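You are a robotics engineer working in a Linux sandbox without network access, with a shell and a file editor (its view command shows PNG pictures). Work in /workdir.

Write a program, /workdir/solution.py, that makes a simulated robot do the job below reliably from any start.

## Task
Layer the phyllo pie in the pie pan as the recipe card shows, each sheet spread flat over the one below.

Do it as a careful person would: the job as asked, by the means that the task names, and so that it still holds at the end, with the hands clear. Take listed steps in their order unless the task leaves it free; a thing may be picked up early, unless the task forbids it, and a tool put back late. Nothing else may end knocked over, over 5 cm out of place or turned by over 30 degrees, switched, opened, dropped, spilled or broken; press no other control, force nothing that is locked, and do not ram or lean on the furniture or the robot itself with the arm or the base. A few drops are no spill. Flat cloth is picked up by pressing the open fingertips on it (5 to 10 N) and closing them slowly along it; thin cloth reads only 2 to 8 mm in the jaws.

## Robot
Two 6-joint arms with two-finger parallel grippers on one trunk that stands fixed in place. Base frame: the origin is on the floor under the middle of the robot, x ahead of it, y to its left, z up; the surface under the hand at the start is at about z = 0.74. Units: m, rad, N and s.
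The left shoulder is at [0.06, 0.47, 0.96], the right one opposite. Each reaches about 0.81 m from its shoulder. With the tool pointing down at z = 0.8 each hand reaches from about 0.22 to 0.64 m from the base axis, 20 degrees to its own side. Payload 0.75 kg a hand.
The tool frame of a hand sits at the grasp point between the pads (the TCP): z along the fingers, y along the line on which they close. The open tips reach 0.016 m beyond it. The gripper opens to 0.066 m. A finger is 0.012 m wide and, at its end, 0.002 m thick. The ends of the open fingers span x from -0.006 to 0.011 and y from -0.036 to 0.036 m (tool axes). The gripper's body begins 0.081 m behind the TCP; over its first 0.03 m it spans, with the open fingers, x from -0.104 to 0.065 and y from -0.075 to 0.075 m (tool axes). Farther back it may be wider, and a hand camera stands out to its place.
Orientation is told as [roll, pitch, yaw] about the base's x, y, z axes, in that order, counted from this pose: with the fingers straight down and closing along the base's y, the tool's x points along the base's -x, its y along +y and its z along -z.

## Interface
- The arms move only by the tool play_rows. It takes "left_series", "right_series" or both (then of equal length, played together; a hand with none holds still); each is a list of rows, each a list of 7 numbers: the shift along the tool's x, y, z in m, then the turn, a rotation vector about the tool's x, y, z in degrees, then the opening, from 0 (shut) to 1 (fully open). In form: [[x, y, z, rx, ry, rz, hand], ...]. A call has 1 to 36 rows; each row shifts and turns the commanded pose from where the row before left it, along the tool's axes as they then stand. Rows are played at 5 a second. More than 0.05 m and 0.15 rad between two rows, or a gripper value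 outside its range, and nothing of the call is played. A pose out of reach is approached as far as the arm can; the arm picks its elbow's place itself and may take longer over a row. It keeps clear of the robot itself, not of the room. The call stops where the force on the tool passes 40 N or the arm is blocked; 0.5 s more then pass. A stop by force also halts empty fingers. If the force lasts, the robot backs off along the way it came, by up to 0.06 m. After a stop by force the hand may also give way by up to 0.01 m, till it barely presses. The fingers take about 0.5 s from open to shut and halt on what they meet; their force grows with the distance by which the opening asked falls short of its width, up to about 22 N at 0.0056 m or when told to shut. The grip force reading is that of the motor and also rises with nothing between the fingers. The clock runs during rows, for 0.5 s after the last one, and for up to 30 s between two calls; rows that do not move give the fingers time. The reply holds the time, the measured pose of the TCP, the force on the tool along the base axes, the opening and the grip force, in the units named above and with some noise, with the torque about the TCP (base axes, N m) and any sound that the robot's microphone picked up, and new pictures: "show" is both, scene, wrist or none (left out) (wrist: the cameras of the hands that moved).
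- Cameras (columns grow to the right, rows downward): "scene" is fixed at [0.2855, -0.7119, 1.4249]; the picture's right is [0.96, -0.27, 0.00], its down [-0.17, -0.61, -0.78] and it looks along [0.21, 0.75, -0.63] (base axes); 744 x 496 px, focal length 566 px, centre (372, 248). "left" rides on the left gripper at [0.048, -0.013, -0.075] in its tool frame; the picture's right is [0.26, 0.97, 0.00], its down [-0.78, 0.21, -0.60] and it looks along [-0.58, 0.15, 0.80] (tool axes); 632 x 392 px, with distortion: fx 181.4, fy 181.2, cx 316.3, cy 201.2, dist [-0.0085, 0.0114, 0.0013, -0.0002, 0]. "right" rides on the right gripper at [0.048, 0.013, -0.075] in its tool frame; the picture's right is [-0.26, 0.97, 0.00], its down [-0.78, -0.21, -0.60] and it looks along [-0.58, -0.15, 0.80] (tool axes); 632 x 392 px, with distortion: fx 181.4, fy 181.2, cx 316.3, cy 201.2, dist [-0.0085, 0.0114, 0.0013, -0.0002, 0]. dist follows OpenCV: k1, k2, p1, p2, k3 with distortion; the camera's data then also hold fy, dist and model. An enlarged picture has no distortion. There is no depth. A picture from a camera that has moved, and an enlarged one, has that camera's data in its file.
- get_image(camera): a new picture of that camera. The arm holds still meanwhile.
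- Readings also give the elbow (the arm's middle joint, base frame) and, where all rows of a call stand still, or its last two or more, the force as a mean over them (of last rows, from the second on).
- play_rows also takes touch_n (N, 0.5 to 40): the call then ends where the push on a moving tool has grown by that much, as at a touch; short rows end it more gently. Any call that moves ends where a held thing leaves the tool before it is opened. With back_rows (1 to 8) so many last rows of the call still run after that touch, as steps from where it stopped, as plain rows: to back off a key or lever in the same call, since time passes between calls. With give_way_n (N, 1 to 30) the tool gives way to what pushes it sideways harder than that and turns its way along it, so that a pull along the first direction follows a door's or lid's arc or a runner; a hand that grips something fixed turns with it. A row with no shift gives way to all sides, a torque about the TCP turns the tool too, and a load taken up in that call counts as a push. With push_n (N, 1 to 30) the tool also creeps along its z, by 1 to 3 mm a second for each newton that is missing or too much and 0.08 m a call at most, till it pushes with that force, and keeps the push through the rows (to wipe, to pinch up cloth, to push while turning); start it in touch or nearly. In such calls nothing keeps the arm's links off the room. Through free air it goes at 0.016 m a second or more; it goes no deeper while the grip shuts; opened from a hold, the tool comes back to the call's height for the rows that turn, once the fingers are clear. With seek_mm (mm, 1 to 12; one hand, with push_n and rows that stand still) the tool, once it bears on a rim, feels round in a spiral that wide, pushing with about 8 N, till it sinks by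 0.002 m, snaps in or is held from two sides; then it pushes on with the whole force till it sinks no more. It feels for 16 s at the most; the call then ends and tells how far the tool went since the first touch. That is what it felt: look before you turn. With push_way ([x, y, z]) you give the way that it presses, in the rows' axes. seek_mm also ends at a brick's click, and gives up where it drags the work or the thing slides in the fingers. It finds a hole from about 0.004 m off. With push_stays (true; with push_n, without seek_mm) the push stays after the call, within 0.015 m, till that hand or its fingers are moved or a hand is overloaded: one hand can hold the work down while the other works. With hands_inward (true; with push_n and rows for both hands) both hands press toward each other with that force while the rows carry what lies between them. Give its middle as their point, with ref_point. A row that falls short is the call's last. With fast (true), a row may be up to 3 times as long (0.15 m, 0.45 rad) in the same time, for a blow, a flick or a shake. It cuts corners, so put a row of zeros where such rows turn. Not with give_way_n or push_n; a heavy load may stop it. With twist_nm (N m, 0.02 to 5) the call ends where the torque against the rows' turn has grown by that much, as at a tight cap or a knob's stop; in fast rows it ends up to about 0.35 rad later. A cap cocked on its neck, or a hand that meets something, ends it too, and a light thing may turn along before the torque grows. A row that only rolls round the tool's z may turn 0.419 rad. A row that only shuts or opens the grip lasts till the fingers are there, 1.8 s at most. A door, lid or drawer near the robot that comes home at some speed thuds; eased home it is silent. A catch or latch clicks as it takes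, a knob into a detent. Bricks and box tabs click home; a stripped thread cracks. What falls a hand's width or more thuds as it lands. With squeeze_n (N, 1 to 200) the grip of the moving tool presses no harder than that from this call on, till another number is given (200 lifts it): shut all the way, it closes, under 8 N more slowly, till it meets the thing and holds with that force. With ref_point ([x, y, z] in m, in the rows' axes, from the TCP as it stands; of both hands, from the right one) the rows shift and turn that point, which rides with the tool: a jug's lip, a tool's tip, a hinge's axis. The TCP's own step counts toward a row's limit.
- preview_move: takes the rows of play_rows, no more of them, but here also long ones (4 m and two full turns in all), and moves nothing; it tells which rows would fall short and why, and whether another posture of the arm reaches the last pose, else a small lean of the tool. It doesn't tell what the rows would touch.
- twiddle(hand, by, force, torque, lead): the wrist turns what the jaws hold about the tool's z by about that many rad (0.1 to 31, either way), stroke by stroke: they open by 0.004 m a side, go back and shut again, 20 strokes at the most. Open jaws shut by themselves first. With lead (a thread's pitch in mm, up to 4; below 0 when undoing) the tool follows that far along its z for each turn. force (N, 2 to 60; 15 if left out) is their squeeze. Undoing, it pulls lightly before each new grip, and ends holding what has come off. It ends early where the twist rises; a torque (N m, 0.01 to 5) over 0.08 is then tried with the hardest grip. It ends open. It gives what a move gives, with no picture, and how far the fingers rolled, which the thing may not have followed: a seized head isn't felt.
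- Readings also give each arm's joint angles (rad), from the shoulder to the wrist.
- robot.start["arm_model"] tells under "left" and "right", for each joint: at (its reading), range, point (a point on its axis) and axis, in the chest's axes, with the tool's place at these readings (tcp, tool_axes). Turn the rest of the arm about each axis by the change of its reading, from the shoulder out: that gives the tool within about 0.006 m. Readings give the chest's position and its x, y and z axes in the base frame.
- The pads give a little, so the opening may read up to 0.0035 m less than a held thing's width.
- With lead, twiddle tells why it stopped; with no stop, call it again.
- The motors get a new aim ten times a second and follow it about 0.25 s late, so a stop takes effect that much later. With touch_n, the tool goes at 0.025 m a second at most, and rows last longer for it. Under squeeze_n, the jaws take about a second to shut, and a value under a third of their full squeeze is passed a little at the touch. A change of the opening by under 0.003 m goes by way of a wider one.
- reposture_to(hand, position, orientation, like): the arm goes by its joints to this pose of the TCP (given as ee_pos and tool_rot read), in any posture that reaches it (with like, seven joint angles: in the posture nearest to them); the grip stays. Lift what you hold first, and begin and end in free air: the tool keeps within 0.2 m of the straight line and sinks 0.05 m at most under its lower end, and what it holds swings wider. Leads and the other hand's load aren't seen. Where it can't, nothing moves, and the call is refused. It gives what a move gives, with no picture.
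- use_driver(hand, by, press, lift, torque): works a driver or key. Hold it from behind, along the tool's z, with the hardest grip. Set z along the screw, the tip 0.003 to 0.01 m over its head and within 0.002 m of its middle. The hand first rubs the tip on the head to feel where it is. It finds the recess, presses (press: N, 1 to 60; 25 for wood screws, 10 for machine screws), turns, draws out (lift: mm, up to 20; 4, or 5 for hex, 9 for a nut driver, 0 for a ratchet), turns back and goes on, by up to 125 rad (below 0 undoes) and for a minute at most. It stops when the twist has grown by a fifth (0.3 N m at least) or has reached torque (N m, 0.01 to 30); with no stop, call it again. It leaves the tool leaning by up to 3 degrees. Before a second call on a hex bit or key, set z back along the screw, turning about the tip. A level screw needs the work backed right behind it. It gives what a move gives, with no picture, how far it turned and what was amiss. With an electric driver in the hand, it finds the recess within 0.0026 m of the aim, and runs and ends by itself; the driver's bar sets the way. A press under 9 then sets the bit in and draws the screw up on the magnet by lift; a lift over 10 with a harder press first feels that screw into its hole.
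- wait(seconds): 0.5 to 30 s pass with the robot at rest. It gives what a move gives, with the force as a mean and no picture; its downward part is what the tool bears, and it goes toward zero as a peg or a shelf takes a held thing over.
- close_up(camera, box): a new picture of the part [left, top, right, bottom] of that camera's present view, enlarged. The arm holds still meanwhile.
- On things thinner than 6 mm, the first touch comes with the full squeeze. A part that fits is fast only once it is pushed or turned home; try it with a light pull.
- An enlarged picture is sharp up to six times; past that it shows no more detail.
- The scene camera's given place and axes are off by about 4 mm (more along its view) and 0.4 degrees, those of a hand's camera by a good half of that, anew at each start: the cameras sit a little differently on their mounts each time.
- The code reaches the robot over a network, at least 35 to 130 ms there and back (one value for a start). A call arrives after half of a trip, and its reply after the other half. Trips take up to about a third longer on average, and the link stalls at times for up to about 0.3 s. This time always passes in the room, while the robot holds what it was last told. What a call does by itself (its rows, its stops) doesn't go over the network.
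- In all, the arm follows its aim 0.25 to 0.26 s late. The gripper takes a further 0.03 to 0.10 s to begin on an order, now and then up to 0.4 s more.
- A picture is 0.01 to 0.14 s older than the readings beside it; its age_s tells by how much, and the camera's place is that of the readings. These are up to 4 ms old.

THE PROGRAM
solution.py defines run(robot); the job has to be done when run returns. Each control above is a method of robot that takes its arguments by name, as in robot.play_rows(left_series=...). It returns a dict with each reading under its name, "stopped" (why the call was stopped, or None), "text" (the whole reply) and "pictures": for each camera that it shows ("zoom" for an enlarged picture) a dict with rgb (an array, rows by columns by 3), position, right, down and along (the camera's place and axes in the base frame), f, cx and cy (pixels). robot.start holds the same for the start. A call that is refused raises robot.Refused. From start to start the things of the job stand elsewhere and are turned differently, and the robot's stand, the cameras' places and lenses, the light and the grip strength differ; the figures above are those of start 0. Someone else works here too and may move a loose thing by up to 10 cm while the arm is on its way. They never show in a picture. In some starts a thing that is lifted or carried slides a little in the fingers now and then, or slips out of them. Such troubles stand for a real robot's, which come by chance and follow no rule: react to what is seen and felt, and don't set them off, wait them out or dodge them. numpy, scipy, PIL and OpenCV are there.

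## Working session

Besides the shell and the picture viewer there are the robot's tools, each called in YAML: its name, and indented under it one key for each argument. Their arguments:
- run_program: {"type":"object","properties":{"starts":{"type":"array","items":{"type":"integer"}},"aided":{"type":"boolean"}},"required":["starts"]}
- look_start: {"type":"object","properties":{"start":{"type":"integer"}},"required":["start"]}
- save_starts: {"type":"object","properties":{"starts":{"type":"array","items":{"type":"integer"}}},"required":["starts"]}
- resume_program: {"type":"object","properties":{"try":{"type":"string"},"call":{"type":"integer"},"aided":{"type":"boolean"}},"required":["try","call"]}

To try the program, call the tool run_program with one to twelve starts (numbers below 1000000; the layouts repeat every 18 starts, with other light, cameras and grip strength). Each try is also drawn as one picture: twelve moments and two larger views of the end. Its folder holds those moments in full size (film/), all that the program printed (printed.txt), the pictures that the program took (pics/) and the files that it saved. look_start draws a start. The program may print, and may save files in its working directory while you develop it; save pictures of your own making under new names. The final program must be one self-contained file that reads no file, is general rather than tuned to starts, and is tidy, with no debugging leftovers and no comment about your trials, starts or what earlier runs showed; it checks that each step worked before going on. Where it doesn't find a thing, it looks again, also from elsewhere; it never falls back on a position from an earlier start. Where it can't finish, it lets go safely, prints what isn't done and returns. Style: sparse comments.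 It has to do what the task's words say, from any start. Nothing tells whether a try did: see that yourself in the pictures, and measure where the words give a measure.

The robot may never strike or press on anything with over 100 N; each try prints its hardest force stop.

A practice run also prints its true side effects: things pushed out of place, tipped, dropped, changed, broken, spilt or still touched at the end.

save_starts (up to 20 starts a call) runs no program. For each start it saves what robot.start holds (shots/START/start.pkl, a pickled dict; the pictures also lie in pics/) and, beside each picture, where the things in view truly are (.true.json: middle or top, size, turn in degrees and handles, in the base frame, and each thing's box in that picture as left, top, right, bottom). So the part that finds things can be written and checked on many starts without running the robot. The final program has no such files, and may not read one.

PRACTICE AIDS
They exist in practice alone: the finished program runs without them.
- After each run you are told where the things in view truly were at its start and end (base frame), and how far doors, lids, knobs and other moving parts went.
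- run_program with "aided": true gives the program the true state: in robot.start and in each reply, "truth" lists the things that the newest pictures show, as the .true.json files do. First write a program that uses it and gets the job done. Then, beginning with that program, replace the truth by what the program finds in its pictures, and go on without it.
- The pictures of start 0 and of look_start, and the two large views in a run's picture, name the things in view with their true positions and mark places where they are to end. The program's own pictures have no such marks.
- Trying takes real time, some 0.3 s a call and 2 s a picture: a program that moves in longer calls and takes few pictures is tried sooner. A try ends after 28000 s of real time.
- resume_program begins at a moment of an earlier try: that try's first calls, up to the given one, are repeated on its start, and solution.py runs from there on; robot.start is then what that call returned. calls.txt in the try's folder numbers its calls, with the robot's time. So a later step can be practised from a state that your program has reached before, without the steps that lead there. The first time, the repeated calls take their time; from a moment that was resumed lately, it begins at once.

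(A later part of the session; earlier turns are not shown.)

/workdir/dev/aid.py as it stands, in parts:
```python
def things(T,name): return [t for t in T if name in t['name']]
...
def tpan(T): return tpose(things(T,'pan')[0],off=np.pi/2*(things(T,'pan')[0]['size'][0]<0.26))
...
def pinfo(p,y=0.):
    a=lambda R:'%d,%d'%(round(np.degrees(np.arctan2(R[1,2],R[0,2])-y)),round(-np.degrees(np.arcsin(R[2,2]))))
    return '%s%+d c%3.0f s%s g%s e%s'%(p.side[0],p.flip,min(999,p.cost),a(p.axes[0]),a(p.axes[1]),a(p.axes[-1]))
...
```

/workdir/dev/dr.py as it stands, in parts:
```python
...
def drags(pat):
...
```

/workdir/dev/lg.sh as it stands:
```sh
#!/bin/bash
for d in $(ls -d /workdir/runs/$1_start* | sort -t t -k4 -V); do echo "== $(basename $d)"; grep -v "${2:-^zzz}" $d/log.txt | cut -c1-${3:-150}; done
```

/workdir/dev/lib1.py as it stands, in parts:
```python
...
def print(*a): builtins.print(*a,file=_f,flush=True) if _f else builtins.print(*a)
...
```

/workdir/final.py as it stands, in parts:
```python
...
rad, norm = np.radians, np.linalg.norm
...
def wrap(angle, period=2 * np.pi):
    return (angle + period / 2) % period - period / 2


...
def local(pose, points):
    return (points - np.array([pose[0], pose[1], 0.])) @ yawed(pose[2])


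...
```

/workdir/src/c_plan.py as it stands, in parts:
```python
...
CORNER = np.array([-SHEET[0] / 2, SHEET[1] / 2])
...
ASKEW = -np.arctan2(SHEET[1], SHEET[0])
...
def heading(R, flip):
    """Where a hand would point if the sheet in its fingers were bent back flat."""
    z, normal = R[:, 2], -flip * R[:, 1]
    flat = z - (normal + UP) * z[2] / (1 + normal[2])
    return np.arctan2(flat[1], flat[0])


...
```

run_program:
  starts: [51,41,48,42,43,47,49,33,23,39,52,50]
  aided: true

```text
start 51: the program ran to its end; ended at 267 s after 179 calls; force stops 0; side effects: none; picture: runs/039_start51/film.png
truly, at the start (base frame, m): half phyllo sheet middle [0.429, -0.299, 0.77], its own corners [[0.291, -0.24, 0.763], [0.333, -0.413, 0.763], [0.568, -0.357, 0.77], [0.526, -0.184, 0.77]], 100% lying open; half phyllo sheet middle [0.421, -0.265, 0.77], its own corners [[0.284, -0.206, 0.762], [0.324, -0.379, 0.763], [0.56, -0.323, 0.771], [0.518, -0.15, 0.77]], 100% lying open; half phyllo sheet middle [0.413, -0.231, 0.77], its own corners [[0.275, -0.172, 0.762], [0.316, -0.345, 0.764], [0.552, -0.289, 0.771], [0.51, -0.116, 0.77]], 100% lying open; butter pat middle [0.603, 0.35, 0.751], turned 75.0 degrees; butter pat middle [0.307, 0.343, 0.745], turned -123.0 degrees; feta slice middle [0.409, 0.363, 0.753], turned 157.0 degrees; feta slice middle [0.528, 0.264, 0.753], turned 94.0 degrees; pie pan middle [0.444, 0.071, 0.752], turned -94.0 degrees; dough board middle [0.44, -0.26, 0.755], turned -77.0 degrees; filling board middle [0.489, 0.357, 0.744], turned -115.0 degrees
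truly, at the end (base frame, m): half phyllo sheet middle [0.461, 0.106, 0.759], its own corners [[0.331, 0.15, 0.791], [0.371, -0.014, 0.757], [0.601, 0.057, 0.769], [0.549, 0.218, 0.74]], 100% lying open; half phyllo sheet middle [0.454, 0.081, 0.751], its own corners [[0.33, 0.162, 0.757], [0.34, -0.013, 0.756], [0.579, -0.001, 0.755], [0.566, 0.175, 0.765]], 100% lying open; half phyllo sheet middle [0.44, 0.058, 0.744], its own corners [[0.332, 0.158, 0.756], [0.31, -0.017, 0.744], [0.552, -0.043, 0.744], [0.57, 0.134, 0.744]], 100% lying open; butter pat middle [0.434, 0.019, 0.749], turned -5.0 degrees; feta slice middle [0.382, 0.078, 0.751], turned 84.0 degrees; pie pan middle [0.444, 0.071, 0.752], turned -94.0 degrees
The pie is layered.

start 41: the program ran to its end; ended at 244 s after 163 calls; force stops 0; side effects: none; picture: runs/039_start41/film.png
truly, at the start (base frame, m): half phyllo sheet middle [0.387, -0.363, 0.77], its own corners [[0.263, -0.279, 0.763], [0.27, -0.457, 0.763], [0.512, -0.447, 0.77], [0.504, -0.269, 0.77]], 100% lying open; half phyllo sheet middle [0.385, -0.328, 0.77], its own corners [[0.262, -0.244, 0.762], [0.269, -0.422, 0.763], [0.51, -0.412, 0.771], [0.503, -0.234, 0.77]], 100% lying open; half phyllo sheet middle [0.384, -0.293, 0.77], its own corners [[0.26, -0.209, 0.762], [0.267, -0.387, 0.764], [0.509, -0.377, 0.771], [0.501, -0.199, 0.77]], 100% lying open; butter pat middle [0.285, 0.137, 0.745], turned -105.0 degrees; butter pat middle [0.582, 0.34, 0.753], turned -33.0 degrees; feta slice middle [0.321, 0.291, 0.745], turned -64.0 degrees; feta slice middle [0.578, 0.145, 0.753], turned -166.0 degrees; pie pan middle [0.472, -0.051, 0.752], turned -90.0 degrees; dough board middle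 [0.405, -0.327, 0.755], turned -88.0 degrees; filling board middle [0.511, 0.243, 0.744], turned -91.0 degrees
truly, at the end (base frame, m): half phyllo sheet middle [0.476, -0.046, 0.755], its own corners [[0.35, 0.035, 0.762], [0.361, -0.141, 0.748], [0.601, -0.128, 0.745], [0.591, 0.049, 0.744]], 100% lying open; half phyllo sheet middle [0.483, -0.051, 0.748], its own corners [[0.359, 0.028, 0.756], [0.373, -0.148, 0.745], [0.607, -0.133, 0.744], [0.596, 0.044, 0.744]], 100% lying open; half phyllo sheet middle [0.485, -0.056, 0.745], its own corners [[0.371, 0.038, 0.748], [0.359, -0.138, 0.744], [0.601, -0.151, 0.744], [0.611, 0.026, 0.746]], 100% lying open; pie pan middle [0.472, -0.051, 0.752], turned -90.0 degrees
The pie is layered.

start 48: the program ran to its end; ended at 273 s after 181 calls; force stops 0; side effects: none; picture: runs/039_start48/film.png
truly, at the start (base frame, m): half phyllo sheet middle [0.41, -0.205, 0.77], its own corners [[0.315, -0.09, 0.763], [0.271, -0.262, 0.763], [0.505, -0.321, 0.77], [0.549, -0.149, 0.77]], 100% lying open; half phyllo sheet middle [0.418, -0.171, 0.77], its own corners [[0.324, -0.056, 0.762], [0.28, -0.228, 0.763], [0.514, -0.287, 0.771], [0.558, -0.115, 0.77]], 100% lying open; half phyllo sheet middle [0.427, -0.137, 0.77], its own corners [[0.332, -0.022, 0.762], [0.288, -0.194, 0.764], [0.523, -0.254, 0.771], [0.566, -0.081, 0.77]], 100% lying open; butter pat middle [0.361, 0.54, 0.753], turned -16.0 degrees; butter pat middle [0.265, 0.289, 0.745], turned -98.0 degrees; feta slice middle [0.438, 0.557, 0.753], turned 153.0 degrees; feta slice middle [0.423, 0.345, 0.751], turned -144.0 degrees; pie pan middle [0.4, 0.123, 0.752], turned 90.0 degrees; dough board middle [0.438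, -0.176, 0.755], turned -104.0 degrees; filling board middle [0.398, 0.458, 0.744], turned -76.0 degrees; recipe card middle [0.726, 0.161, 0.873], turned -84.0 degrees
truly, at the end (base frame, m): half phyllo sheet middle [0.403, 0.118, 0.756], its own corners [[0.284, 0.205, 0.772], [0.282, 0.032, 0.745], [0.522, 0.028, 0.744], [0.525, 0.204, 0.744]], 100% lying open; half phyllo sheet middle [0.403, 0.127, 0.748], its own corners [[0.283, 0.204, 0.767], [0.291, 0.032, 0.745], [0.525, 0.044, 0.745], [0.518, 0.221, 0.745]], 100% lying open; half phyllo sheet middle [0.401, 0.124, 0.745], its own corners [[0.278, 0.203, 0.763], [0.286, 0.027, 0.744], [0.529, 0.043, 0.744], [0.517, 0.221, 0.744]], 100% lying open; pie pan middle [0.4, 0.123, 0.752], turned 90.0 degrees
The pie is layered.

start 42: the program ran to its end; ended at 239 s after 163 calls; force stops 0; side effects: none; picture: runs/039_start42/film.png
truly, at the start (base frame, m): half phyllo sheet middle [0.429, -0.298, 0.77], its own corners [[0.354, -0.169, 0.763], [0.284, -0.333, 0.763], [0.506, -0.428, 0.77], [0.576, -0.264, 0.77]], 100% lying open; half phyllo sheet middle [0.443, -0.266, 0.77], its own corners [[0.368, -0.137, 0.762], [0.297, -0.301, 0.763], [0.52, -0.396, 0.771], [0.59, -0.232, 0.77]], 100% lying open; half phyllo sheet middle [0.457, -0.234, 0.77], its own corners [[0.381, -0.105, 0.762], [0.311, -0.268, 0.764], [0.533, -0.364, 0.771], [0.603, -0.2, 0.77]], 100% lying open; butter pat middle [0.442, 0.459, 0.745], turned -168.0 degrees; butter pat middle [0.336, 0.234, 0.745], turned -144.0 degrees; feta slice middle [0.513, 0.338, 0.753], turned 178.0 degrees; feta slice middle [0.306, 0.332, 0.745], turned -75.0 degrees; pie pan middle [0.418, 0.052, 0.752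], turned -89.0 degrees; filling board middle [0.511, 0.304, 0.744], turned -94.0 degrees; dough board middle [0.461, -0.274, 0.755], turned -113.0 degrees
truly, at the end (base frame, m): half phyllo sheet middle [0.419, 0.052, 0.755], its own corners [[0.298, 0.141, 0.75], [0.302, -0.033, 0.78], [0.54, -0.036, 0.744], [0.539, 0.141, 0.745]], 100% lying open; half phyllo sheet middle [0.425, 0.059, 0.749], its own corners [[0.295, 0.132, 0.751], [0.318, -0.039, 0.769], [0.554, -0.016, 0.744], [0.533, 0.161, 0.747]], 100% lying open; half phyllo sheet middle [0.353, 0.048, 0.753], its own corners [[0.247, 0.099, 0.807], [0.317, -0.002, 0.758], [0.488, -0.007, 0.744], [0.437, 0.16, 0.755]], 88% lying open; pie pan middle [0.418, 0.052, 0.752], turned -89.0 degrees
The pie is layered.

start 43: the program ran to its end; ended at 261 s after 165 calls; force stops 0; side effects: none; picture: runs/039_start43/film.png
truly, at the start (base frame, m): half phyllo sheet middle [0.467, -0.316, 0.77], its own corners [[0.326, -0.266, 0.763], [0.378, -0.436, 0.763], [0.609, -0.366, 0.77], [0.558, -0.196, 0.77]], 100% lying open; half phyllo sheet middle [0.457, -0.283, 0.77], its own corners [[0.317, -0.232, 0.762], [0.367, -0.403, 0.763], [0.599, -0.333, 0.771], [0.548, -0.163, 0.77]], 100% lying open; half phyllo sheet middle [0.447, -0.249, 0.77], its own corners [[0.306, -0.199, 0.762], [0.357, -0.369, 0.764], [0.589, -0.299, 0.771], [0.538, -0.129, 0.77]], 100% lying open; butter pat middle [0.365, 0.248, 0.745], turned 52.0 degrees; butter pat middle [0.49, 0.256, 0.753], turned -131.0 degrees; feta slice middle [0.443, 0.485, 0.745], turned 97.0 degrees; feta slice middle [0.648, 0.344, 0.75], turned -1.0 degrees; pie pan middle [0.434, 0.039, 0.752], turned -84.0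 degrees; filling board middle [0.524, 0.347, 0.744], turned -82.0 degrees; dough board middle [0.476, -0.277, 0.755], turned -73.0 degrees
truly, at the end (base frame, m): half phyllo sheet middle [0.432, 0.043, 0.754], its own corners [[0.3, 0.11, 0.767], [0.327, -0.063, 0.748], [0.564, -0.026, 0.747], [0.537, 0.148, 0.747]], 100% lying open; half phyllo sheet middle [0.427, 0.047, 0.748], its own corners [[0.297, 0.111, 0.762], [0.325, -0.06, 0.748], [0.558, -0.021, 0.744], [0.528, 0.154, 0.748]], 100% lying open; half phyllo sheet middle [0.438, 0.046, 0.745], its own corners [[0.304, 0.104, 0.76], [0.338, -0.067, 0.746], [0.576, -0.015, 0.744], [0.537, 0.158, 0.751]], 100% lying open; pie pan middle [0.434, 0.039, 0.752], turned -84.0 degrees
The pie is layered.

start 47: the program ran to its end; ended at 248 s after 167 calls; force stops 0; side effects: none; picture: runs/039_start47/film.png
truly, at the start (base frame, m): half phyllo sheet middle [0.527, -0.33, 0.77], its own corners [[0.388, -0.275, 0.763], [0.433, -0.447, 0.763], [0.667, -0.385, 0.77], [0.622, -0.213, 0.77]], 100% lying open; half phyllo sheet middle [0.518, -0.297, 0.77], its own corners [[0.379, -0.241, 0.762], [0.424, -0.413, 0.763], [0.658, -0.352, 0.771], [0.613, -0.179, 0.77]], 100% lying open; half phyllo sheet middle [0.509, -0.263, 0.77], its own corners [[0.37, -0.207, 0.762], [0.415, -0.379, 0.764], [0.649, -0.318, 0.771], [0.604, -0.146, 0.77]], 100% lying open; butter pat middle [0.554, 0.422, 0.745], turned 11.0 degrees; butter pat middle [0.571, 0.327, 0.753], turned 43.0 degrees; feta slice middle [0.344, 0.305, 0.745], turned -21.0 degrees; feta slice middle [0.44, 0.23, 0.753], turned 20.0 degrees; pie pan middle [0.472, 0.032, 0.752], turned -88.0 degrees; filling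 board middle [0.5, 0.27, 0.744], turned -90.0 degrees; dough board middle [0.538, -0.291, 0.755], turned -75.0 degrees
truly, at the end (base frame, m): half phyllo sheet middle [0.493, 0.049, 0.757], its own corners [[0.355, 0.105, 0.749], [0.398, -0.067, 0.749], [0.628, -0.007, 0.773], [0.589, 0.16, 0.771]], 100% lying open; half phyllo sheet middle [0.482, 0.039, 0.748], its own corners [[0.357, 0.113, 0.749], [0.377, -0.064, 0.745], [0.61, -0.034, 0.755], [0.586, 0.142, 0.752]], 100% lying open; half phyllo sheet middle [0.494, 0.037, 0.746], its own corners [[0.359, 0.102, 0.744], [0.392, -0.073, 0.744], [0.62, -0.028, 0.77], [0.596, 0.146, 0.758]], 100% lying open; pie pan middle [0.472, 0.032, 0.752], turned -88.0 degrees
The pie is layered.

start 49: the program ran to its end; ended at 308 s after 207 calls; force stops 0; side effects: none; picture: runs/039_start49/film.png
truly, at the start (base frame, m): half phyllo sheet middle [0.479, -0.186, 0.77], its own corners [[0.339, -0.133, 0.763], [0.387, -0.304, 0.763], [0.62, -0.239, 0.77], [0.572, -0.067, 0.77]], 100% lying open; half phyllo sheet middle [0.47, -0.152, 0.77], its own corners [[0.33, -0.099, 0.762], [0.378, -0.27, 0.763], [0.611, -0.205, 0.771], [0.562, -0.033, 0.77]], 100% lying open; half phyllo sheet middle [0.46, -0.118, 0.77], its own corners [[0.32, -0.065, 0.762], [0.368, -0.237, 0.764], [0.601, -0.171, 0.771], [0.553, 0.0, 0.77]], 100% lying open; butter pat middle [0.391, 0.333, 0.753], turned -59.0 degrees; butter pat middle [0.378, 0.539, 0.749], turned 2.0 degrees; feta slice middle [0.311, 0.43, 0.753], turned 143.0 degrees; feta slice middle [0.435, 0.435, 0.753], turned -124.0 degrees; pie pan middle [0.45, 0.163, 0.752], turned -94.0 degrees; dough board middle [0.489, -0.147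, 0.755], turned -74.0 degrees; filling board middle [0.372, 0.422, 0.744], turned -91.0 degrees
truly, at the end (base frame, m): half phyllo sheet middle [0.459, 0.167, 0.755], its own corners [[0.344, 0.261, 0.758], [0.334, 0.085, 0.751], [0.575, 0.071, 0.75], [0.583, 0.249, 0.748]], 100% lying open; half phyllo sheet middle [0.459, 0.172, 0.749], its own corners [[0.336, 0.251, 0.759], [0.346, 0.076, 0.747], [0.583, 0.09, 0.753], [0.572, 0.263, 0.759]], 100% lying open; half phyllo sheet middle [0.48, 0.16, 0.746], its own corners [[0.356, 0.242, 0.751], [0.363, 0.066, 0.744], [0.584, 0.078, 0.772], [0.597, 0.254, 0.753]], 100% lying open; pie pan middle [0.45, 0.163, 0.752], turned -94.0 degrees
The pie is layered.

start 33: the program ran to its end; ended at 434 s after 275 calls; force stops 1, the hardest at 42 N; side effects: none; picture: runs/039_start33/film.png
truly, at the start (base frame, m): half phyllo sheet middle [0.429, -0.299, 0.77], its own corners [[0.291, -0.24, 0.763], [0.333, -0.413, 0.763], [0.568, -0.357, 0.77], [0.527, -0.184, 0.77]], 100% lying open; half phyllo sheet middle [0.421, -0.265, 0.77], its own corners [[0.284, -0.206, 0.762], [0.325, -0.379, 0.763], [0.56, -0.323, 0.771], [0.518, -0.15, 0.77]], 100% lying open; half phyllo sheet middle [0.413, -0.231, 0.77], its own corners [[0.275, -0.172, 0.762], [0.316, -0.345, 0.764], [0.552, -0.289, 0.771], [0.51, -0.116, 0.77]], 100% lying open; butter pat middle [0.603, 0.35, 0.751], turned 75.0 degrees; butter pat middle [0.306, 0.343, 0.745], turned -123.0 degrees; feta slice middle [0.408, 0.363, 0.753], turned 157.0 degrees; feta slice middle [0.528, 0.264, 0.753], turned 94.0 degrees; pie pan middle [0.444, 0.072, 0.752], turned -94.0 degrees; dough board middle [0.441, -0.26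, 0.755], turned -77.0 degrees; filling board middle [0.489, 0.357, 0.744], turned -115.0 degrees
truly, at the end (base frame, m): half phyllo sheet middle [0.453, 0.084, 0.757], its own corners [[0.328, 0.157, 0.777], [0.341, -0.014, 0.751], [0.58, 0.008, 0.757], [0.565, 0.181, 0.769]], 100% lying open; half phyllo sheet middle [0.441, 0.068, 0.75], its own corners [[0.332, 0.169, 0.756], [0.314, -0.006, 0.759], [0.55, -0.033, 0.744], [0.57, 0.142, 0.752]], 100% lying open; half phyllo sheet middle [0.452, 0.076, 0.744], its own corners [[0.334, 0.167, 0.753], [0.329, -0.009, 0.744], [0.572, -0.015, 0.744], [0.576, 0.163, 0.744]], 100% lying open; pie pan middle [0.444, 0.072, 0.752], turned -94.0 degrees
The pie is layered.

start 23: the program ran to its end; ended at 243 s after 163 calls; force stops 0; side effects: none; picture: runs/039_start23/film.png
truly, at the start (base frame, m): half phyllo sheet middle [0.387, -0.363, 0.77], its own corners [[0.263, -0.279, 0.763], [0.27, -0.457, 0.763], [0.512, -0.447, 0.77], [0.504, -0.269, 0.77]], 100% lying open; half phyllo sheet middle [0.385, -0.328, 0.77], its own corners [[0.262, -0.245, 0.762], [0.269, -0.422, 0.763], [0.51, -0.412, 0.771], [0.503, -0.234, 0.77]], 100% lying open; half phyllo sheet middle [0.384, -0.293, 0.77], its own corners [[0.26, -0.21, 0.762], [0.267, -0.387, 0.764], [0.509, -0.377, 0.771], [0.501, -0.199, 0.77]], 100% lying open; butter pat middle [0.285, 0.137, 0.745], turned -105.0 degrees; butter pat middle [0.583, 0.34, 0.753], turned -33.0 degrees; feta slice middle [0.321, 0.291, 0.745], turned -64.0 degrees; feta slice middle [0.578, 0.145, 0.753], turned -166.0 degrees; pie pan middle [0.472, -0.052, 0.752], turned -90.0 degrees; dough board middle [0.405, -0.327, 0.755],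 turned -88.0 degrees; filling board middle [0.511, 0.243, 0.744], turned -91.0 degrees
truly, at the end (base frame, m): half phyllo sheet middle [0.486, -0.034, 0.757], its own corners [[0.351, 0.025, 0.774], [0.387, -0.143, 0.745], [0.62, -0.093, 0.77], [0.588, 0.067, 0.774]], 100% lying open; half phyllo sheet middle [0.484, -0.045, 0.748], its own corners [[0.357, 0.032, 0.76], [0.372, -0.142, 0.745], [0.61, -0.125, 0.746], [0.597, 0.052, 0.745]], 100% lying open; half phyllo sheet middle [0.486, -0.053, 0.744], its own corners [[0.362, 0.032, 0.751], [0.367, -0.145, 0.744], [0.61, -0.138, 0.747], [0.604, 0.04, 0.744]], 100% lying open; pie pan middle [0.471, -0.051, 0.752], turned -91.0 degrees
The pie is layered.

start 39: the program ran to its end; ended at 246 s after 163 calls; force stops 0; side effects: none; picture: runs/039_start39/film.png
truly, at the start (base frame, m): half phyllo sheet middle [0.517, -0.382, 0.77], its own corners [[0.376, -0.333, 0.763], [0.429, -0.503, 0.763], [0.66, -0.431, 0.77], [0.607, -0.261, 0.77]], 100% lying open; half phyllo sheet middle [0.507, -0.349, 0.77], its own corners [[0.366, -0.299, 0.762], [0.418, -0.469, 0.763], [0.649, -0.398, 0.771], [0.597, -0.228, 0.77]], 100% lying open; half phyllo sheet middle [0.497, -0.315, 0.77], its own corners [[0.356, -0.266, 0.762], [0.408, -0.436, 0.764], [0.639, -0.364, 0.771], [0.586, -0.194, 0.77]], 100% lying open; butter pat middle [0.624, 0.325, 0.753], turned 116.0 degrees; butter pat middle [0.519, 0.259, 0.753], turned 132.0 degrees; feta slice middle [0.625, 0.245, 0.753], turned 126.0 degrees; feta slice middle [0.362, 0.304, 0.745], turned -155.0 degrees; pie pan middle [0.516, -0.031, 0.752], turned -88.0 degrees; dough board middle [0.526, -0.343, 0.755], turned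 -73.0 degrees; filling board middle [0.553, 0.24, 0.744], turned -85.0 degrees
truly, at the end (base frame, m): half phyllo sheet middle [0.518, -0.039, 0.755], its own corners [[0.396, 0.046, 0.763], [0.4, -0.129, 0.744], [0.64, -0.125, 0.745], [0.637, 0.052, 0.746]], 100% lying open; half phyllo sheet middle [0.525, -0.031, 0.748], its own corners [[0.4, 0.044, 0.757], [0.415, -0.13, 0.744], [0.653, -0.107, 0.745], [0.634, 0.07, 0.745]], 100% lying open; half phyllo sheet middle [0.534, -0.038, 0.744], its own corners [[0.412, 0.049, 0.748], [0.414, -0.129, 0.744], [0.657, -0.125, 0.744], [0.653, 0.053, 0.753]], 100% lying open; pie pan middle [0.516, -0.031, 0.752], turned -88.0 degrees
The pie is layered.

start 52: the program ran to its end; ended at 253 s after 165 calls; force stops 0; side effects: none; picture: runs/039_start52/film.png
truly, at the start (base frame, m): half phyllo sheet middle [0.414, -0.272, 0.77], its own corners [[0.293, -0.184, 0.763], [0.294, -0.362, 0.763], [0.536, -0.361, 0.77], [0.535, -0.183, 0.77]], 100% lying open; half phyllo sheet middle [0.414, -0.237, 0.77], its own corners [[0.294, -0.149, 0.762], [0.294, -0.327, 0.763], [0.536, -0.326, 0.771], [0.535, -0.148, 0.77]], 100% lying open; half phyllo sheet middle [0.414, -0.202, 0.77], its own corners [[0.293, -0.114, 0.762], [0.294, -0.292, 0.764], [0.536, -0.291, 0.771], [0.535, -0.113, 0.77]], 100% lying open; butter pat middle [0.307, 0.503, 0.745], turned -55.0 degrees; butter pat middle [0.599, 0.248, 0.745], turned 128.0 degrees; feta slice middle [0.449, 0.488, 0.751], turned -121.0 degrees; feta slice middle [0.312, 0.26, 0.75], turned -107.0 degrees; pie pan middle [0.483, 0.081, 0.752], turned -88.0 degrees; dough board middle [0.434, -0.237, 0.755], turned -90.0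 degrees; filling board middle [0.45, 0.37, 0.744], turned -90.0 degrees; recipe card middle [0.745, 0.09, 0.873], turned -90.0 degrees
truly, at the end (base frame, m): half phyllo sheet middle [0.484, 0.077, 0.754], its own corners [[0.366, 0.166, 0.757], [0.364, -0.009, 0.744], [0.603, -0.013, 0.745], [0.604, 0.165, 0.745]], 100% lying open; half phyllo sheet middle [0.486, 0.09, 0.747], its own corners [[0.36, 0.165, 0.755], [0.378, -0.01, 0.745], [0.612, 0.013, 0.745], [0.595, 0.19, 0.744]], 100% lying open; half phyllo sheet middle [0.491, 0.075, 0.744], its own corners [[0.365, 0.156, 0.746], [0.375, -0.021, 0.744], [0.618, -0.007, 0.744], [0.608, 0.17, 0.744]], 100% lying open; pie pan middle [0.483, 0.081, 0.752], turned -88.0 degrees
The pie is layered.

start 50: the program ran to its end; ended at 239 s after 163 calls; force stops 0; side effects: none; picture: runs/039_start50/film.png
truly, at the start (base frame, m): half phyllo sheet middle [0.446, -0.266, 0.77], its own corners [[0.336, -0.164, 0.763], [0.317, -0.341, 0.763], [0.557, -0.368, 0.77], [0.577, -0.191, 0.77]], 100% lying open; half phyllo sheet middle [0.45, -0.231, 0.77], its own corners [[0.34, -0.13, 0.762], [0.321, -0.306, 0.763], [0.561, -0.333, 0.771], [0.58, -0.156, 0.77]], 100% lying open; half phyllo sheet middle [0.454, -0.196, 0.77], its own corners [[0.344, -0.095, 0.762], [0.324, -0.272, 0.764], [0.565, -0.298, 0.771], [0.584, -0.121, 0.77]], 100% lying open; butter pat middle [0.394, 0.444, 0.745], turned 80.0 degrees; butter pat middle [0.581, 0.396, 0.753], turned 77.0 degrees; feta slice middle [0.667, 0.373, 0.752], turned 24.0 degrees; feta slice middle [0.436, 0.303, 0.75], turned -120.0 degrees; pie pan middle [0.509, 0.073, 0.752], turned -98.0 degrees; dough board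 middle [0.47, -0.233, 0.755], turned -96.0 degrees; filling board middle [0.56, 0.367, 0.744], turned -81.0 degrees
truly, at the end (base frame, m): half phyllo sheet middle [0.512, 0.08, 0.756], its own corners [[0.397, 0.175, 0.765], [0.387, -0.001, 0.751], [0.627, -0.015, 0.744], [0.638, 0.161, 0.751]], 100% lying open; half phyllo sheet middle [0.512, 0.082, 0.749], its own corners [[0.402, 0.175, 0.751], [0.388, -0.001, 0.75], [0.628, -0.012, 0.744], [0.635, 0.164, 0.753]], 100% lying open; half phyllo sheet middle [0.509, 0.07, 0.744], its own corners [[0.4, 0.173, 0.745], [0.378, -0.003, 0.744], [0.619, -0.033, 0.744], [0.641, 0.144, 0.744]], 100% lying open; pie pan middle [0.509, 0.073, 0.752], turned -98.0 degrees
The pie is layered.
```

```bash
cd /workdir; export OMP_NUM_THREADS=1 OPENBLAS_NUM_THREADS=1; dev/lg.sh 039 '^room\|^butter t[0-9.]* c.*PUT\|^feta t[0-9.]* c.*PUT\|The pie\|OUTLOOK\|^end' 150 | sed 's/open 1.00 //; s/ f1.00//'; python dev/d12.py 039
```

```text
== 039_start23
sheet r+1 c 12 s-82,45 g-35,73 e-26,40 sw0 w1.8-0.9 => short 0 mid 15,-1 yaw 2 z [5 0 4 0]
sheet r+1 c 12 s-82,58 g-51,65 e-26,35 sw0 w1.1-1.0 => short -2 mid 13,6 yaw 5 z [4 1 5 0]
sheet r+1 c111 s-74,58 g-42,65 e-18,40 sw-4 w1.3-1.3 => short -14 mid 15,15 yaw 12 z [30  1 26 30]
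== 039_start33
sheet l+1 c 15 s-82,51 g-74,52 e-90,40 sw2 w1.8-1.7 => short -1 mid 7,5 yaw 4 z [11  0  0  0]
butter t0 MISSED w 53.9
   MSG 80 18close stopped in row 1 (left hand): the force on the tool passed its limit at 42 N (the readings are from after the stop); the commanded p
sheet r+1 c 26 s-58,58 g22,51 e14,40 sw5 w1.9-1.9 => short -2 mid -3,-7 yaw -3 z [12  2  0 10]
feta t0 MISSED w 66.2
feta t0 MISSED w 65.4
feta t0 MISSED w 65.8
feta t0 MISSED w 65.6
sheet r+1 c 22 s-66,51 g14,51 e6,40 sw3 w1.7-1.7 => short -6 mid 9,12 yaw 10 z [33  7 13 25]
== 039_start39
sheet r+1 c  7 s-18,40 g-10,40 e-26,40 sw2 w1.7-1.7 => short -1 mid 16,-5 yaw 2 z [11  0  1  0]
sheet r+1 c  7 s-18,40 g-10,40 e-26,35 sw2 w1.5-1.5 => short -3 mid 11,0 yaw 4 z [9 1 1 1]
   look f OK sup 0.49 err 17,9,0 pan -1,2,0 rest [-0.1 -0.1 -0.1] [1 0 0]
sheet r+1 c  7 s-26,40 g-10,40 e-26,35 sw6 w1.7-1.7 => short -1 mid 2,-8 yaw -1 z [19  0  1  2]
== 039_start41
sheet r+1 c 47 s-91,58 g-50,73 e-34,51 sw0 w1.4-1.6 => short -2 mid 10,-8 yaw -1 z [5 2 0 0]
sheet r+1 c 47 s-82,58 g-43,73 e-18,35 sw-6 w1.4-1.6 => short -4 mid 12,2 yaw 5 z [18  1  0  0]
sheet r+1 c 20 s-82,58 g-35,73 e-18,35 sw-6 w1.2-1.2 => short -1 mid 4,5 yaw 3 z [18  4  1  0]
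== 039_start42
sheet r+1 c 20 s14,35 g22,30 e62,51 sw2 w1.3-1.2 => open 0.88 short -92 mid -45,10 yaw 9 z [64 46  0 11]
sheet l+1 c 13 s-58,45 g-75,36 e-58,35 sw2 w1.4-1.4 => short -1 mid 8,6 yaw 5 z [ 5 13  4  0]
sheet l+1 c 13 s-34,40 g-58,41 e-42,45 sw-2 w1.6-1.6 => short -3 mid 2,1 yaw -1 z [ 6 36  0  1]
== 039_start43
sheet r+1 c 23 s-59,51 g-10,45 e-10,65 sw0 w1.2-1.6 => short -4 mid 6,6 yaw 7 z [19  0  0  7]
sheet r+1 c 22 s-50,45 g-10,45 e-10,65 sw0 w1.3-1.3 => short -6 mid -5,8 yaw 4 z [24  1  0  5]
sheet r+1 c 17 s-10,51 g-2,40 e-2,58 sw3 w1.4-1.4 => short -2 mid -2,3 yaw 3 z [23  4  3  3]
== 039_start47
sheet r+1 c 31 s-2,35 g6,30 e-2,40 sw4 w1.4-1.3 => short -3 mid 17,5 yaw 7 z [ 3  0 22  2]
sheet r+1 c 10 s-10,35 g6,45 e-2,40 sw5 w1.4-1.3 => short -2 mid 11,7 yaw 6 z [ 7  0 13 10]
sheet r+1 c 14 s-10,35 g-3,35 e-10,40 sw5 w1.5-1.5 => short -6 mid 21,15 yaw 12 z [ 5  5 29 27]
== 039_start48
sheet l-1 c 29 s6,51 g-18,45 e-2,73 sw0 w1.1-0.7 => short -1 mid 2,1 yaw 4 z [19  0  0  0]
   look b BAD sup 0.00 err -90,16,-11 pan -2,2,-0 rest [0.2 0.  0.1] [0 0 1]
butter t0 MISSED w 65.9
sheet l+1 c 11 s-58,58 g-66,52 e-50,40 sw-1 w1.5-1.5 => short -4 mid 5,4 yaw 4 z [20  1  0  1]
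sheet l+1 c  8 s-66,40 g-82,36 e-66,35 sw2 w1.2-1.3 => short -2 mid 3,-6 yaw -1 z [28  1  0  0]
== 039_start49
sheet MISSED
sheet MISSED
sheet l-1 c 15 s-18,58 g-1,45 e-18,51 sw-1 w1.3-1.3 => short -9 mid 27,-1 yaw 7 z [ 6  0 29  9] f0.99
sheet l-1 c 13 s-26,51 g-18,45 e-34,51 sw4 w1.3-1.2 => short -5 mid 9,8 yaw 7 z [11  0 15 17]
sheet l+1 c 12 s-66,45 g-66,52 e-66,51 sw-13 w1.8-1.8 => short -2 mid 9,4 yaw 1 z [14  7  6  4]
== 039_start50
sheet l-1 c  6 s-2,45 g-1,36 e-2,40 sw0 w1.3-1.3 => short 0 mid 1,-3 yaw 1 z [1 0 0 0]
sheet l+1 c  7 s-74,45 g-66,40 e-58,35 sw-4 w1.5-1.5 => short -5 mid 2,10 yaw 5 z [ 8  1  0 11]
sheet l+1 c  9 s-50,45 g-58,46 e-50,35 sw-1 w1.3-1.3 => short -8 mid 3,9 yaw 5 z [7 6 0 9]
== 039_start51
sheet l+1 c 81 s-82,58 g-74,52 e-82,40 sw-2 w1.3-1.3 => short -2 mid -2,-9 yaw -2 z [8 0 0 0]
sheet r+1 c 54 s-74,51 g14,58 e6,40 sw6 w1.9-1.2 => short -6 mid 9,10 yaw 6 z [12  1 10 16]
   look f BAD sup 0.06 err -92,12,0 pan -3,4,-1 rest [ 0.2 -0.3 -0. ] [0 1 0]
feta t0 MISSED w 66.2
sheet r+1 c 32 s-58,58 g14,51 e6,45 sw9 w1.7-1.7 => short -13 mid 17,33 yaw 21 z [47 13 25 -4]
== 039_start52
sheet l+1 c 10 s-83,40 g-82,36 e-82,40 sw0 w1.3-1.3 => short -1 mid 8,1 yaw 1 z [0 0 0 0]
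sheet l+1 c  8 s-58,45 g-66,46 e-58,35 sw0 w1.4-1.4 => short -2 mid 5,10 yaw 4 z [9 1 1 0]
sheet l+1 c  8 s-66,45 g-74,41 e-74,35 sw-1 w1.6-1.6 => short -3 mid 1,-4 yaw -3 z [13  0  1  1]
36 sheet turn in hand mean 3.6 sd 3.9; final yaw mean 3.7 sd 3.9; hand mismatch mean 0.1 sd 0.8
[3] [0.28, 2.19] sd 3.5
[7] [-0.29, 3.72] sd 3.8
[3, 7] [0.27, -0.23, 2.37] sd 3.4
[3, 7, 0] [0.0, -0.53, 0.09, 6.39] sd 3.1
[3, 7, 0, 11] [0.04, -0.57, -0.62, 0.71, 6.18] sd 3.0
039/23/1r+1 [-26.  27.  70.  17. -31.  -5.  36.  -1.   4.] e 5.1
039/51/1r+1 [ 4. 35. 59. 16. -4. -7. 57. -3.  7.] e 7.6
039/41/1r+1 [-21.  22.  74.  16. -26.  -3.  37.  -1.   5.] e 5.0
039/23/2r+1 [-22.  26.  67.  15. -34. -17.  43.  -5.  12.] e 12.0
039/41/2r+1 [-20.  20.  73.  14. -24.  -1.  37.  -0.   3.] e 3.7
039/33/1r+1 [10. 37. 52. 13. 12.  9. 58.  4. -3.] e -2.4
039/33/2r+1 [ 7. 37. 52. 13. -3. -3. 54. -1.  9.] e 9.9
039/51/2r+1 [ -1.  29.  52.  10. -21. -21.  63. -11.  21.] e 19.9
039/47/1r+1 [-3. 29. 45.  8. -8. -5. 51. -2.  6.] e 5.4
039/23/0r+1 [-28.  12.  73.   8. -30.  -3.  41.  -1.   2.] e 1.7
039/49/1l-1 [-18.  28.  46.   8. -25.   1.  52.   0.   7.] e 7.5
039/41/0r+1 [-33.  10.  74.   7. -33.   1.  51.   0.  -2.] e -0.3
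```

```bash
cd /workdir; export OMP_NUM_THREADS=1 OPENBLAS_NUM_THREADS=1; cat > dev/d13.py <<'E'
exec(open('/workdir/dev/dr.py').read().split("if __name__")[0])
for a in sys.argv[1:]:
  run,n,i=a.split('/'); d=drags('%s_start%s'%(run,n))[int(i)]; pan=tpan(d['T']); f=d['plan'].flip; print(a,pinfo(d['plan'],d['board'][2]),'board',(local(pan,d['board'])[:2]*1e3).round(),np.degrees(d['board'][2]-pan[2]).round())
  for r in d['rec'][:6]:
    R=r['R']; n=-f*R[:,1]; K=None if r['K'] is None else (local(pan,r['K'])*1e3-[0,0,744]).round().astype(int)
    print('  ',(local(pan,r['tip'])*1e3-[0,0,744]).round().astype(int),'w%.1f h%d J%d/%d'%(r['w']*1e3,np.degrees(heading(R,f)-pan[2]),np.degrees(np.arctan2(n[1],n[0])-pan[2]),np.degrees(np.arccos(n[2]))),*([] if K is None else [K.tolist(),'AC%d/%d'%(np.degrees(np.arctan2(*(K[2]-K[0])[1::-1])),norm((K[2]-K[0])[:2]))]))
E
python dev/d13.py 039/42/0 038/42/0 039/51/2 039/23/2 039/47/2 038/36/1 038/37/1
```

```text
039/42/0 r+1 c 20 s14,35 g22,30 e62,51 board [  41. -327.] -24.0
   [ -19 -170   40] w1.3 h-7 J-40/36 [[-39, -160, 51], [-110, -319, 30], [116, -411, 27], [183, -246, 26]] AC-58/295
   [  20 -133  138] w1.2 h-7 J-50/52 [[3, -128, 154], [-91, -248, 68], [109, -338, 27], [191, -180, 20]] AC-63/235
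   [  6  31 123] w1.2 h8 J-34/52 [[-12, 31, 139], [-103, -69, 34], [114, -161, 4], [184, 0, 20]] AC-56/229
   [-65  76  61] w1.2 h14 J-24/55 [[-82, 75, 77], [-50, 16, 34], [91, -85, 0], [97, 93, 0]] AC-42/235
   [-95  78  26] w1.2 h14 J-16/64 [[-107, 77, 46], [-101, -3, 64], [61, -22, 44], [20, 109, 18]] AC-30/195
   [-112   51   41] w20.2 h13 J-16/65 [[-125, 63, 68], [-86, -46, 30], [70, -55, 0], [14, 109, 17]] AC-31/227
038/42/0 r+1 c 22 s14,35 g14,35 e54,58 board [  41. -327.] -24.0
   [ -18 -170   40] w1.5 h-18 J-49/43 [[-38, -161, 53], [-113, -317, 22], [111, -413, 27], [181, -249, 26]] AC-59/292
   [  19 -133  137] w1.5 h-15 J-57/51 [[0, -128, 151], [-83, -241, 41], [146, -314, 27], [190, -142, 12]] AC-51/236
   [  7  30 122] w1.1 h-2 J-40/54 [[-12, 30, 138], [-61, -114, 45], [172, -128, 5], [178, 50, 1]] AC-40/242
   [-63  76  60] w1.1 h7 J-22/54 [[-81, 73, 76], [-93, -88, 6], [144, -73, 21], [135, 104, 3]] AC-32/268
   [-95  78  24] w1.1 h8 J-12/65 [[-108, 76, 45], [-123, -92, 2], [119, -87, 0], [117, 91, 0]] AC-35/279
   [-115   55   40] w20.1 h8 J-12/65 [[-125, 85, 4], [-123, -93, 0], [120, -88, 0], [118, 90, 0]] AC-35/299
039/51/2 r+1 c 32 s-59,58 g13,51 e5,45 board [  18. -330.] 17.0
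   [-110 -327   41] w1.7 h25 J18/51 [[-120, -331, 59], [-53, -486, 27], [164, -377, 26], [83, -219, 26]] AC-9/287
   [  35 -139  136] w1.7 h-21 J-56/60 [[23, -134, 154], [-53, -249, 47], [166, -315, -4], [202, -142, -4]] AC-51/230
   [  1  26 128] w1.7 h-5 J-47/60 [[-14, 26, 145], [-47, -94, 19], [186, -68, 3], [161, 106, 12]] AC-25/220
   [-66  71  68] w1.7 h0 J-43/64 [[-80, 69, 86], [-55, -85, 12], [175, -18, 15], [123, 148, 3]] AC-18/269
   [-95  71  34] w1.7 h0 J-36/62 [[-109, 69, 52], [-66, -90, 13], [159, -2, 24], [92, 157, -4]] AC-14/277
   [-122   50   49] w20.0 h0 J-36/62 [[-117, 70, 47], [-67, -90, 13], [158, -3, 25], [94, 154, -4]] AC-14/284
039/23/2 r+1 c111 s-74,58 g-43,65 e-18,40 board [ -53. -279.] 4.0
   [-182 -251   43] w1.3 h-22 J-11/67 [[-193, -237, 64], [-213, -404, 19], [29, -409, 26], [32, -230, 26]] AC-37/280
   [ -20 -129  136] w1.3 h-43 J-51/51 [[-30, -111, 152], [-112, -212, 35], [104, -292, -4], [152, -120, -4]] AC-53/225
   [  7  22 129] w1.3 h-28 J-46/55 [[-9, 34, 144], [-64, -55, 4], [163, -97, 13], [169, 81, 5]] AC-37/216
   [-66  64  70] w1.3 h-21 J-41/43 [[-85, 77, 81], [-79, -76, 1], [152, -61, 26], [138, 113, 21]] AC-30/274
   [-92  61  33] w1.3 h-22 J-41/43 [[-112, 73, 44], [-83, -93, 3], [150, -38, 25], [114, 125, 29]] AC-22/284
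   [-120   70   53] w19.6 h-21 J-41/43 [[-121, 74, 30], [-82, -93, 1], [150, -39, 26], [115, 120, 30]] AC-22/293
039/47/2 r+1 c 14 s-10,35 g-3,35 e-10,40 board [  55. -324.] 12.0
   [ -70 -308   41] w1.5 h9 J10/35 [[-91, -315, 54], [-41, -481, 26], [189, -402, 26], [131, -234, 26]] AC-17/293
   [  60 -138  137] w1.5 h-29 J-68/56 [[41, -134, 152], [-36, -229, 33], [188, -300, 7], [246, -136, 23]] AC-48/221
   [ 11  30 128] w1.5 h-14 J-52/55 [[-8, 30, 140], [-44, -98, 22], [188, -95, 3], [196, 81, 26]] AC-32/232
   [-56  74  69] w1.5 h-8 J-41/58 [[-73, 70, 84], [-68, -92, 18], [167, -56, 32], [144, 120, 23]] AC-27/271
   [-86  77  33] w1.5 h-8 J-37/47 [[-104, 75, 46], [-78, -95, 11], [156, -43, 28], [121, 124, 28]] AC-24/285
   [-115   71   51] w20.1 h-8 J-36/47 [[-114, 77, 5], [-77, -96, 5], [155, -44, 29], [121, 124, 27]] AC-24/294
038/36/1 r+1 c  3 s-18,40 g-2,40 e14,35 board [  -5. -301.] -19.0
   [ -93 -189   40] w1.7 h-28 J-49/43 [[-114, -177, 56], [-173, -336, 21], [57, -411, 27], [113, -242, 26]] AC-53/289
   [  -8 -138  138] w1.7 h-32 J-57/51 [[-26, -129, 156], [-132, -227, 64], [67, -344, 27], [163, -194, 26]] AC-66/234
   [  8  28 125] w1.7 h-17 J-42/51 [[-13, 31, 141], [-86, -92, 43], [141, -150, 2], [192, 16, 18]] AC-49/237
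   [-60  72  63] w1.7 h-11 J-36/40 [[-86, 77, 74], [-106, -80, 1], [132, -95, 0], [141, 82, 17]] AC-38/277
   [-90  72  26] w1.7 h-10 J-31/38 [[-115, 75, 39], [-119, -96, 1], [121, -92, 0], [119, 86, 1]] AC-35/289
   [-119   74   48] w19.7 h-10 J-31/38 [[-122, 82, 0], [-120, -95, 0], [121, -92, 0], [120, 86, 1]] AC-35/298
038/37/1 l+1 c  8 s-74,45 g-82,35 e-74,35 board [  20. -311.] -7.0
   [-100 -225   40] w1.3 h-81 J-51/42 [[-104, -206, 55], [-142, -375, 27], [98, -414, 27], [127, -239, 26]] AC-45/289
   [   6 -140  135] w1.3 h-93 J-54/48 [[8, -125, 151], [-101, -216, 47], [96, -348, 27], [196, -201, 26]] AC-68/239
   [ -2  23 128] w1.3 h-77 J-37/49 [[-5, 40, 143], [-71, -109, 77], [115, -128, 27], [153, 37, 26]] AC-54/206
   [-72  63  67] w1.3 h-72 J-39/43 [[-78, 81, 80], [-112, -76, 13], [128, -102, 0], [141, 75, 17]] AC-41/275
   [-100   65   31] w1.3 h-73 J-44/41 [[-107, 83, 44], [-123, -85, 0], [118, -97, 1], [125, 81, 2]] AC-38/288
   [-102   94   50] w20.1 h-73 J-44/41 [[-115, 90, 8], [-122, -86, 0], [117, -97, 1], [124, 81, 2]] AC-38/297
```

```bash
cd /workdir; export OMP_NUM_THREADS=1 OPENBLAS_NUM_THREADS=1; cat > dev/d12.py <<'E'
exec(open('/workdir/dev/dr.py').read().split("if __name__")[0])
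import itertools
M=np.array([CORNER*(1,1),CORNER*(1,-1),-CORNER,CORNER*(-1,1)])
def yawK(K): K=K[1:,:2]; m=M[1:]-M[1:].mean(0); P=K-K.mean(0); return np.arctan2((m[:,0]*P[:,1]-m[:,1]*P[:,0]).sum(),(m*P).sum())
dg=np.degrees; X=[];N=[]
for pat in sys.argv[1:]:
  for d in drags(pat):
    r=d['rec']; f=d['plan'].flip
    if len(r)<7 or any(r[k]['K'] is None for k in(0,2,6)): continue
    pan=tpan(d['T']) if things(d['T'],'pan') else d['pan']; y0=yawK(r[0]['K']); y1=yawK(r[6]['K']); x={}
    for nm,k,y in(('g',0,y0),('e',4,pan[2])):
        R=r[k]['R']; n=-f*R[:,1]; J=wrap(np.arctan2(n[1],n[0])-y-ASKEW); s=np.arccos(n[2])
        x[nm+'area']=dg(np.sin(J)*(1-np.cos(s))); x[nm+'J']=dg(J); x[nm+'slope']=dg(s)
    x['angle']=dg(wrap(heading(r[0]['R'],f)-y0)); x['byaw']=dg(y0-pan[2]); x['i']=d['i']; x['right']=d['plan'].side=='right'; x['flip']=f
    A=local(pan,r[0]['K'][0])*1e3; C=local(pan,r[0]['K'][2])*1e3; x['Ax']=A[0]; x['Ay']=A[1]; x['Cx']=C[0]; x['Cy']=C[1]
    x['hand']=dg(wrap(heading(r[4]['R'],f)-pan[2]))-x['angle']
    t=local(pan,r[4]['tip'])*1e3; x['tx']=t[0]; x['ty']=t[1]; x['tz']=t[2]-744
    K=local(pan,r[6]['K'])*1e3; x['YAW']=dg(y1-pan[2]); x['MX'],x['MY']=K[1:4:2].mean(0)[:2]; K=local(pan,r[2]['K'])*1e3; x['AC8']=dg(np.arctan2(*(K[2]-K[0])[1::-1])); x['short']=min(norm(r[6]['K'][i]-r[6]['K'][j])*1e3-n for i,j,n in((0,1,178),(2,3,178),(0,3,242),(1,2,242),(0,2,300),(1,3,300)))
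    X.append(x); N.append('%s/%d/%d'%(pat,d['n'],d['i']))
V={k:np.array([x[k] for x in X],float) for k in X[0]}; ok=V['short']>-25; print(len(X),'bad',[n for n,o in zip(N,ok) if not o])
P=[k for k in V if k[0].islower() and k!='short' or k in('Ax','Ay','Cx','Cy')]
for tgt in('YAW','MX','MY','AC8'):
    y=V[tgt][ok]; print(tgt,'mean %.1f sd %.1f'%(y.mean(),y.std()))
    for m in(1,2,3):
        res=[]
        for cols in itertools.combinations(P,m):
            A=np.c_[np.array([V[c][ok] for c in cols]).T,np.ones(ok.sum())]; c=np.linalg.lstsq(A,y,rcond=None)[0]; res.append(((y-A@c).std(),cols,c))
        for s,cols,c in sorted(res,key=lambda r:r[0])[:2]: print('   sd %.1f'%s,' '.join('%+.2f*%s'%z for z in zip(c,cols)),'%+.1f'%c[-1])
print(np.corrcoef(V['AC8'][ok],V['YAW'][ok])[0,1])
E
python dev/d12.py 037 038 039
```

```text
96 bad ['038/51/1', '039/42/0']
YAW mean 2.6 sd 4.1
   sd 3.7 +0.13*gJ +1.8
   sd 3.8 +0.06*angle +4.2
   sd 3.5 +0.14*gJ +0.83*hand +1.6
   sd 3.6 +0.16*gJ -0.09*gslope +5.9
   sd 3.4 +0.11*gJ -0.02*Ay +0.93*hand -3.3
   sd 3.4 +0.05*angle -0.03*Ay +0.84*hand -2.9
MX mean 4.9 sd 7.5
   sd 7.1 +0.48*tx +51.0
   sd 7.2 +0.17*gJ +3.9
   sd 6.7 +0.42*garea +0.55*tx +55.8
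   sd 6.8 +0.21*gslope +0.65*tx +57.3
   sd 6.3 +0.33*gslope +0.06*Cx +0.77*tx +56.7
   sd 6.5 +0.15*byaw +0.58*tx -0.41*ty +88.2
MY mean 2.9 sd 7.9
   sd 7.3 +0.57*ty -36.8
   sd 7.6 -0.05*Ay -8.4
   sd 6.9 +2.99*i +0.66*ty -45.4
   sd 7.0 +0.38*garea +0.65*ty -43.3
   sd 6.5 +0.24*gslope +3.42*i +0.91*ty -75.1
   sd 6.5 +0.59*garea -0.32*eJ +0.86*ty -57.7
AC8 mean -46.6 sd 9.2
   sd 7.8 +0.35*byaw -46.5
   sd 8.2 -0.09*Ay -67.7
   sd 7.2 +0.11*angle +0.30*byaw -43.2
   sd 7.3 +0.72*earea +0.35*byaw -47.5
   sd 6.8 +9.09*right -5.37*flip -0.09*Ay -68.3
   sd 6.9 +0.28*byaw +7.55*right -3.83*flip -47.5
0.5769400033318336
```

```bash
cd /workdir; ls -lt dev | head -90 | awk '{print $5,$8,$9}' | column -c 200; grep -l mujoco dev/*.py; head -c 600 MUJOCO_LOG.TXT; python -c "import mujoco; print(mujoco.__version__)"
```

```text
dev/sim.py
WARNING Tue Dec 22 20:06:40 2026: Nan, Inf or huge value in QACC at DOF 64. The simulation is unstable. Time = 1.9840.

WARNING Tue Dec 22 20:06:45 2026: Nan, Inf or huge value in QACC at DOF 23. The simulation is unstable. Time = 3.6940.

WARNING Tue Dec 22 20:06:50 2026: Nan, Inf or huge value in QACC at DOF 2. The simulation is unstable. Time = 2.3000.

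3.10.0bash: column: command not found
```

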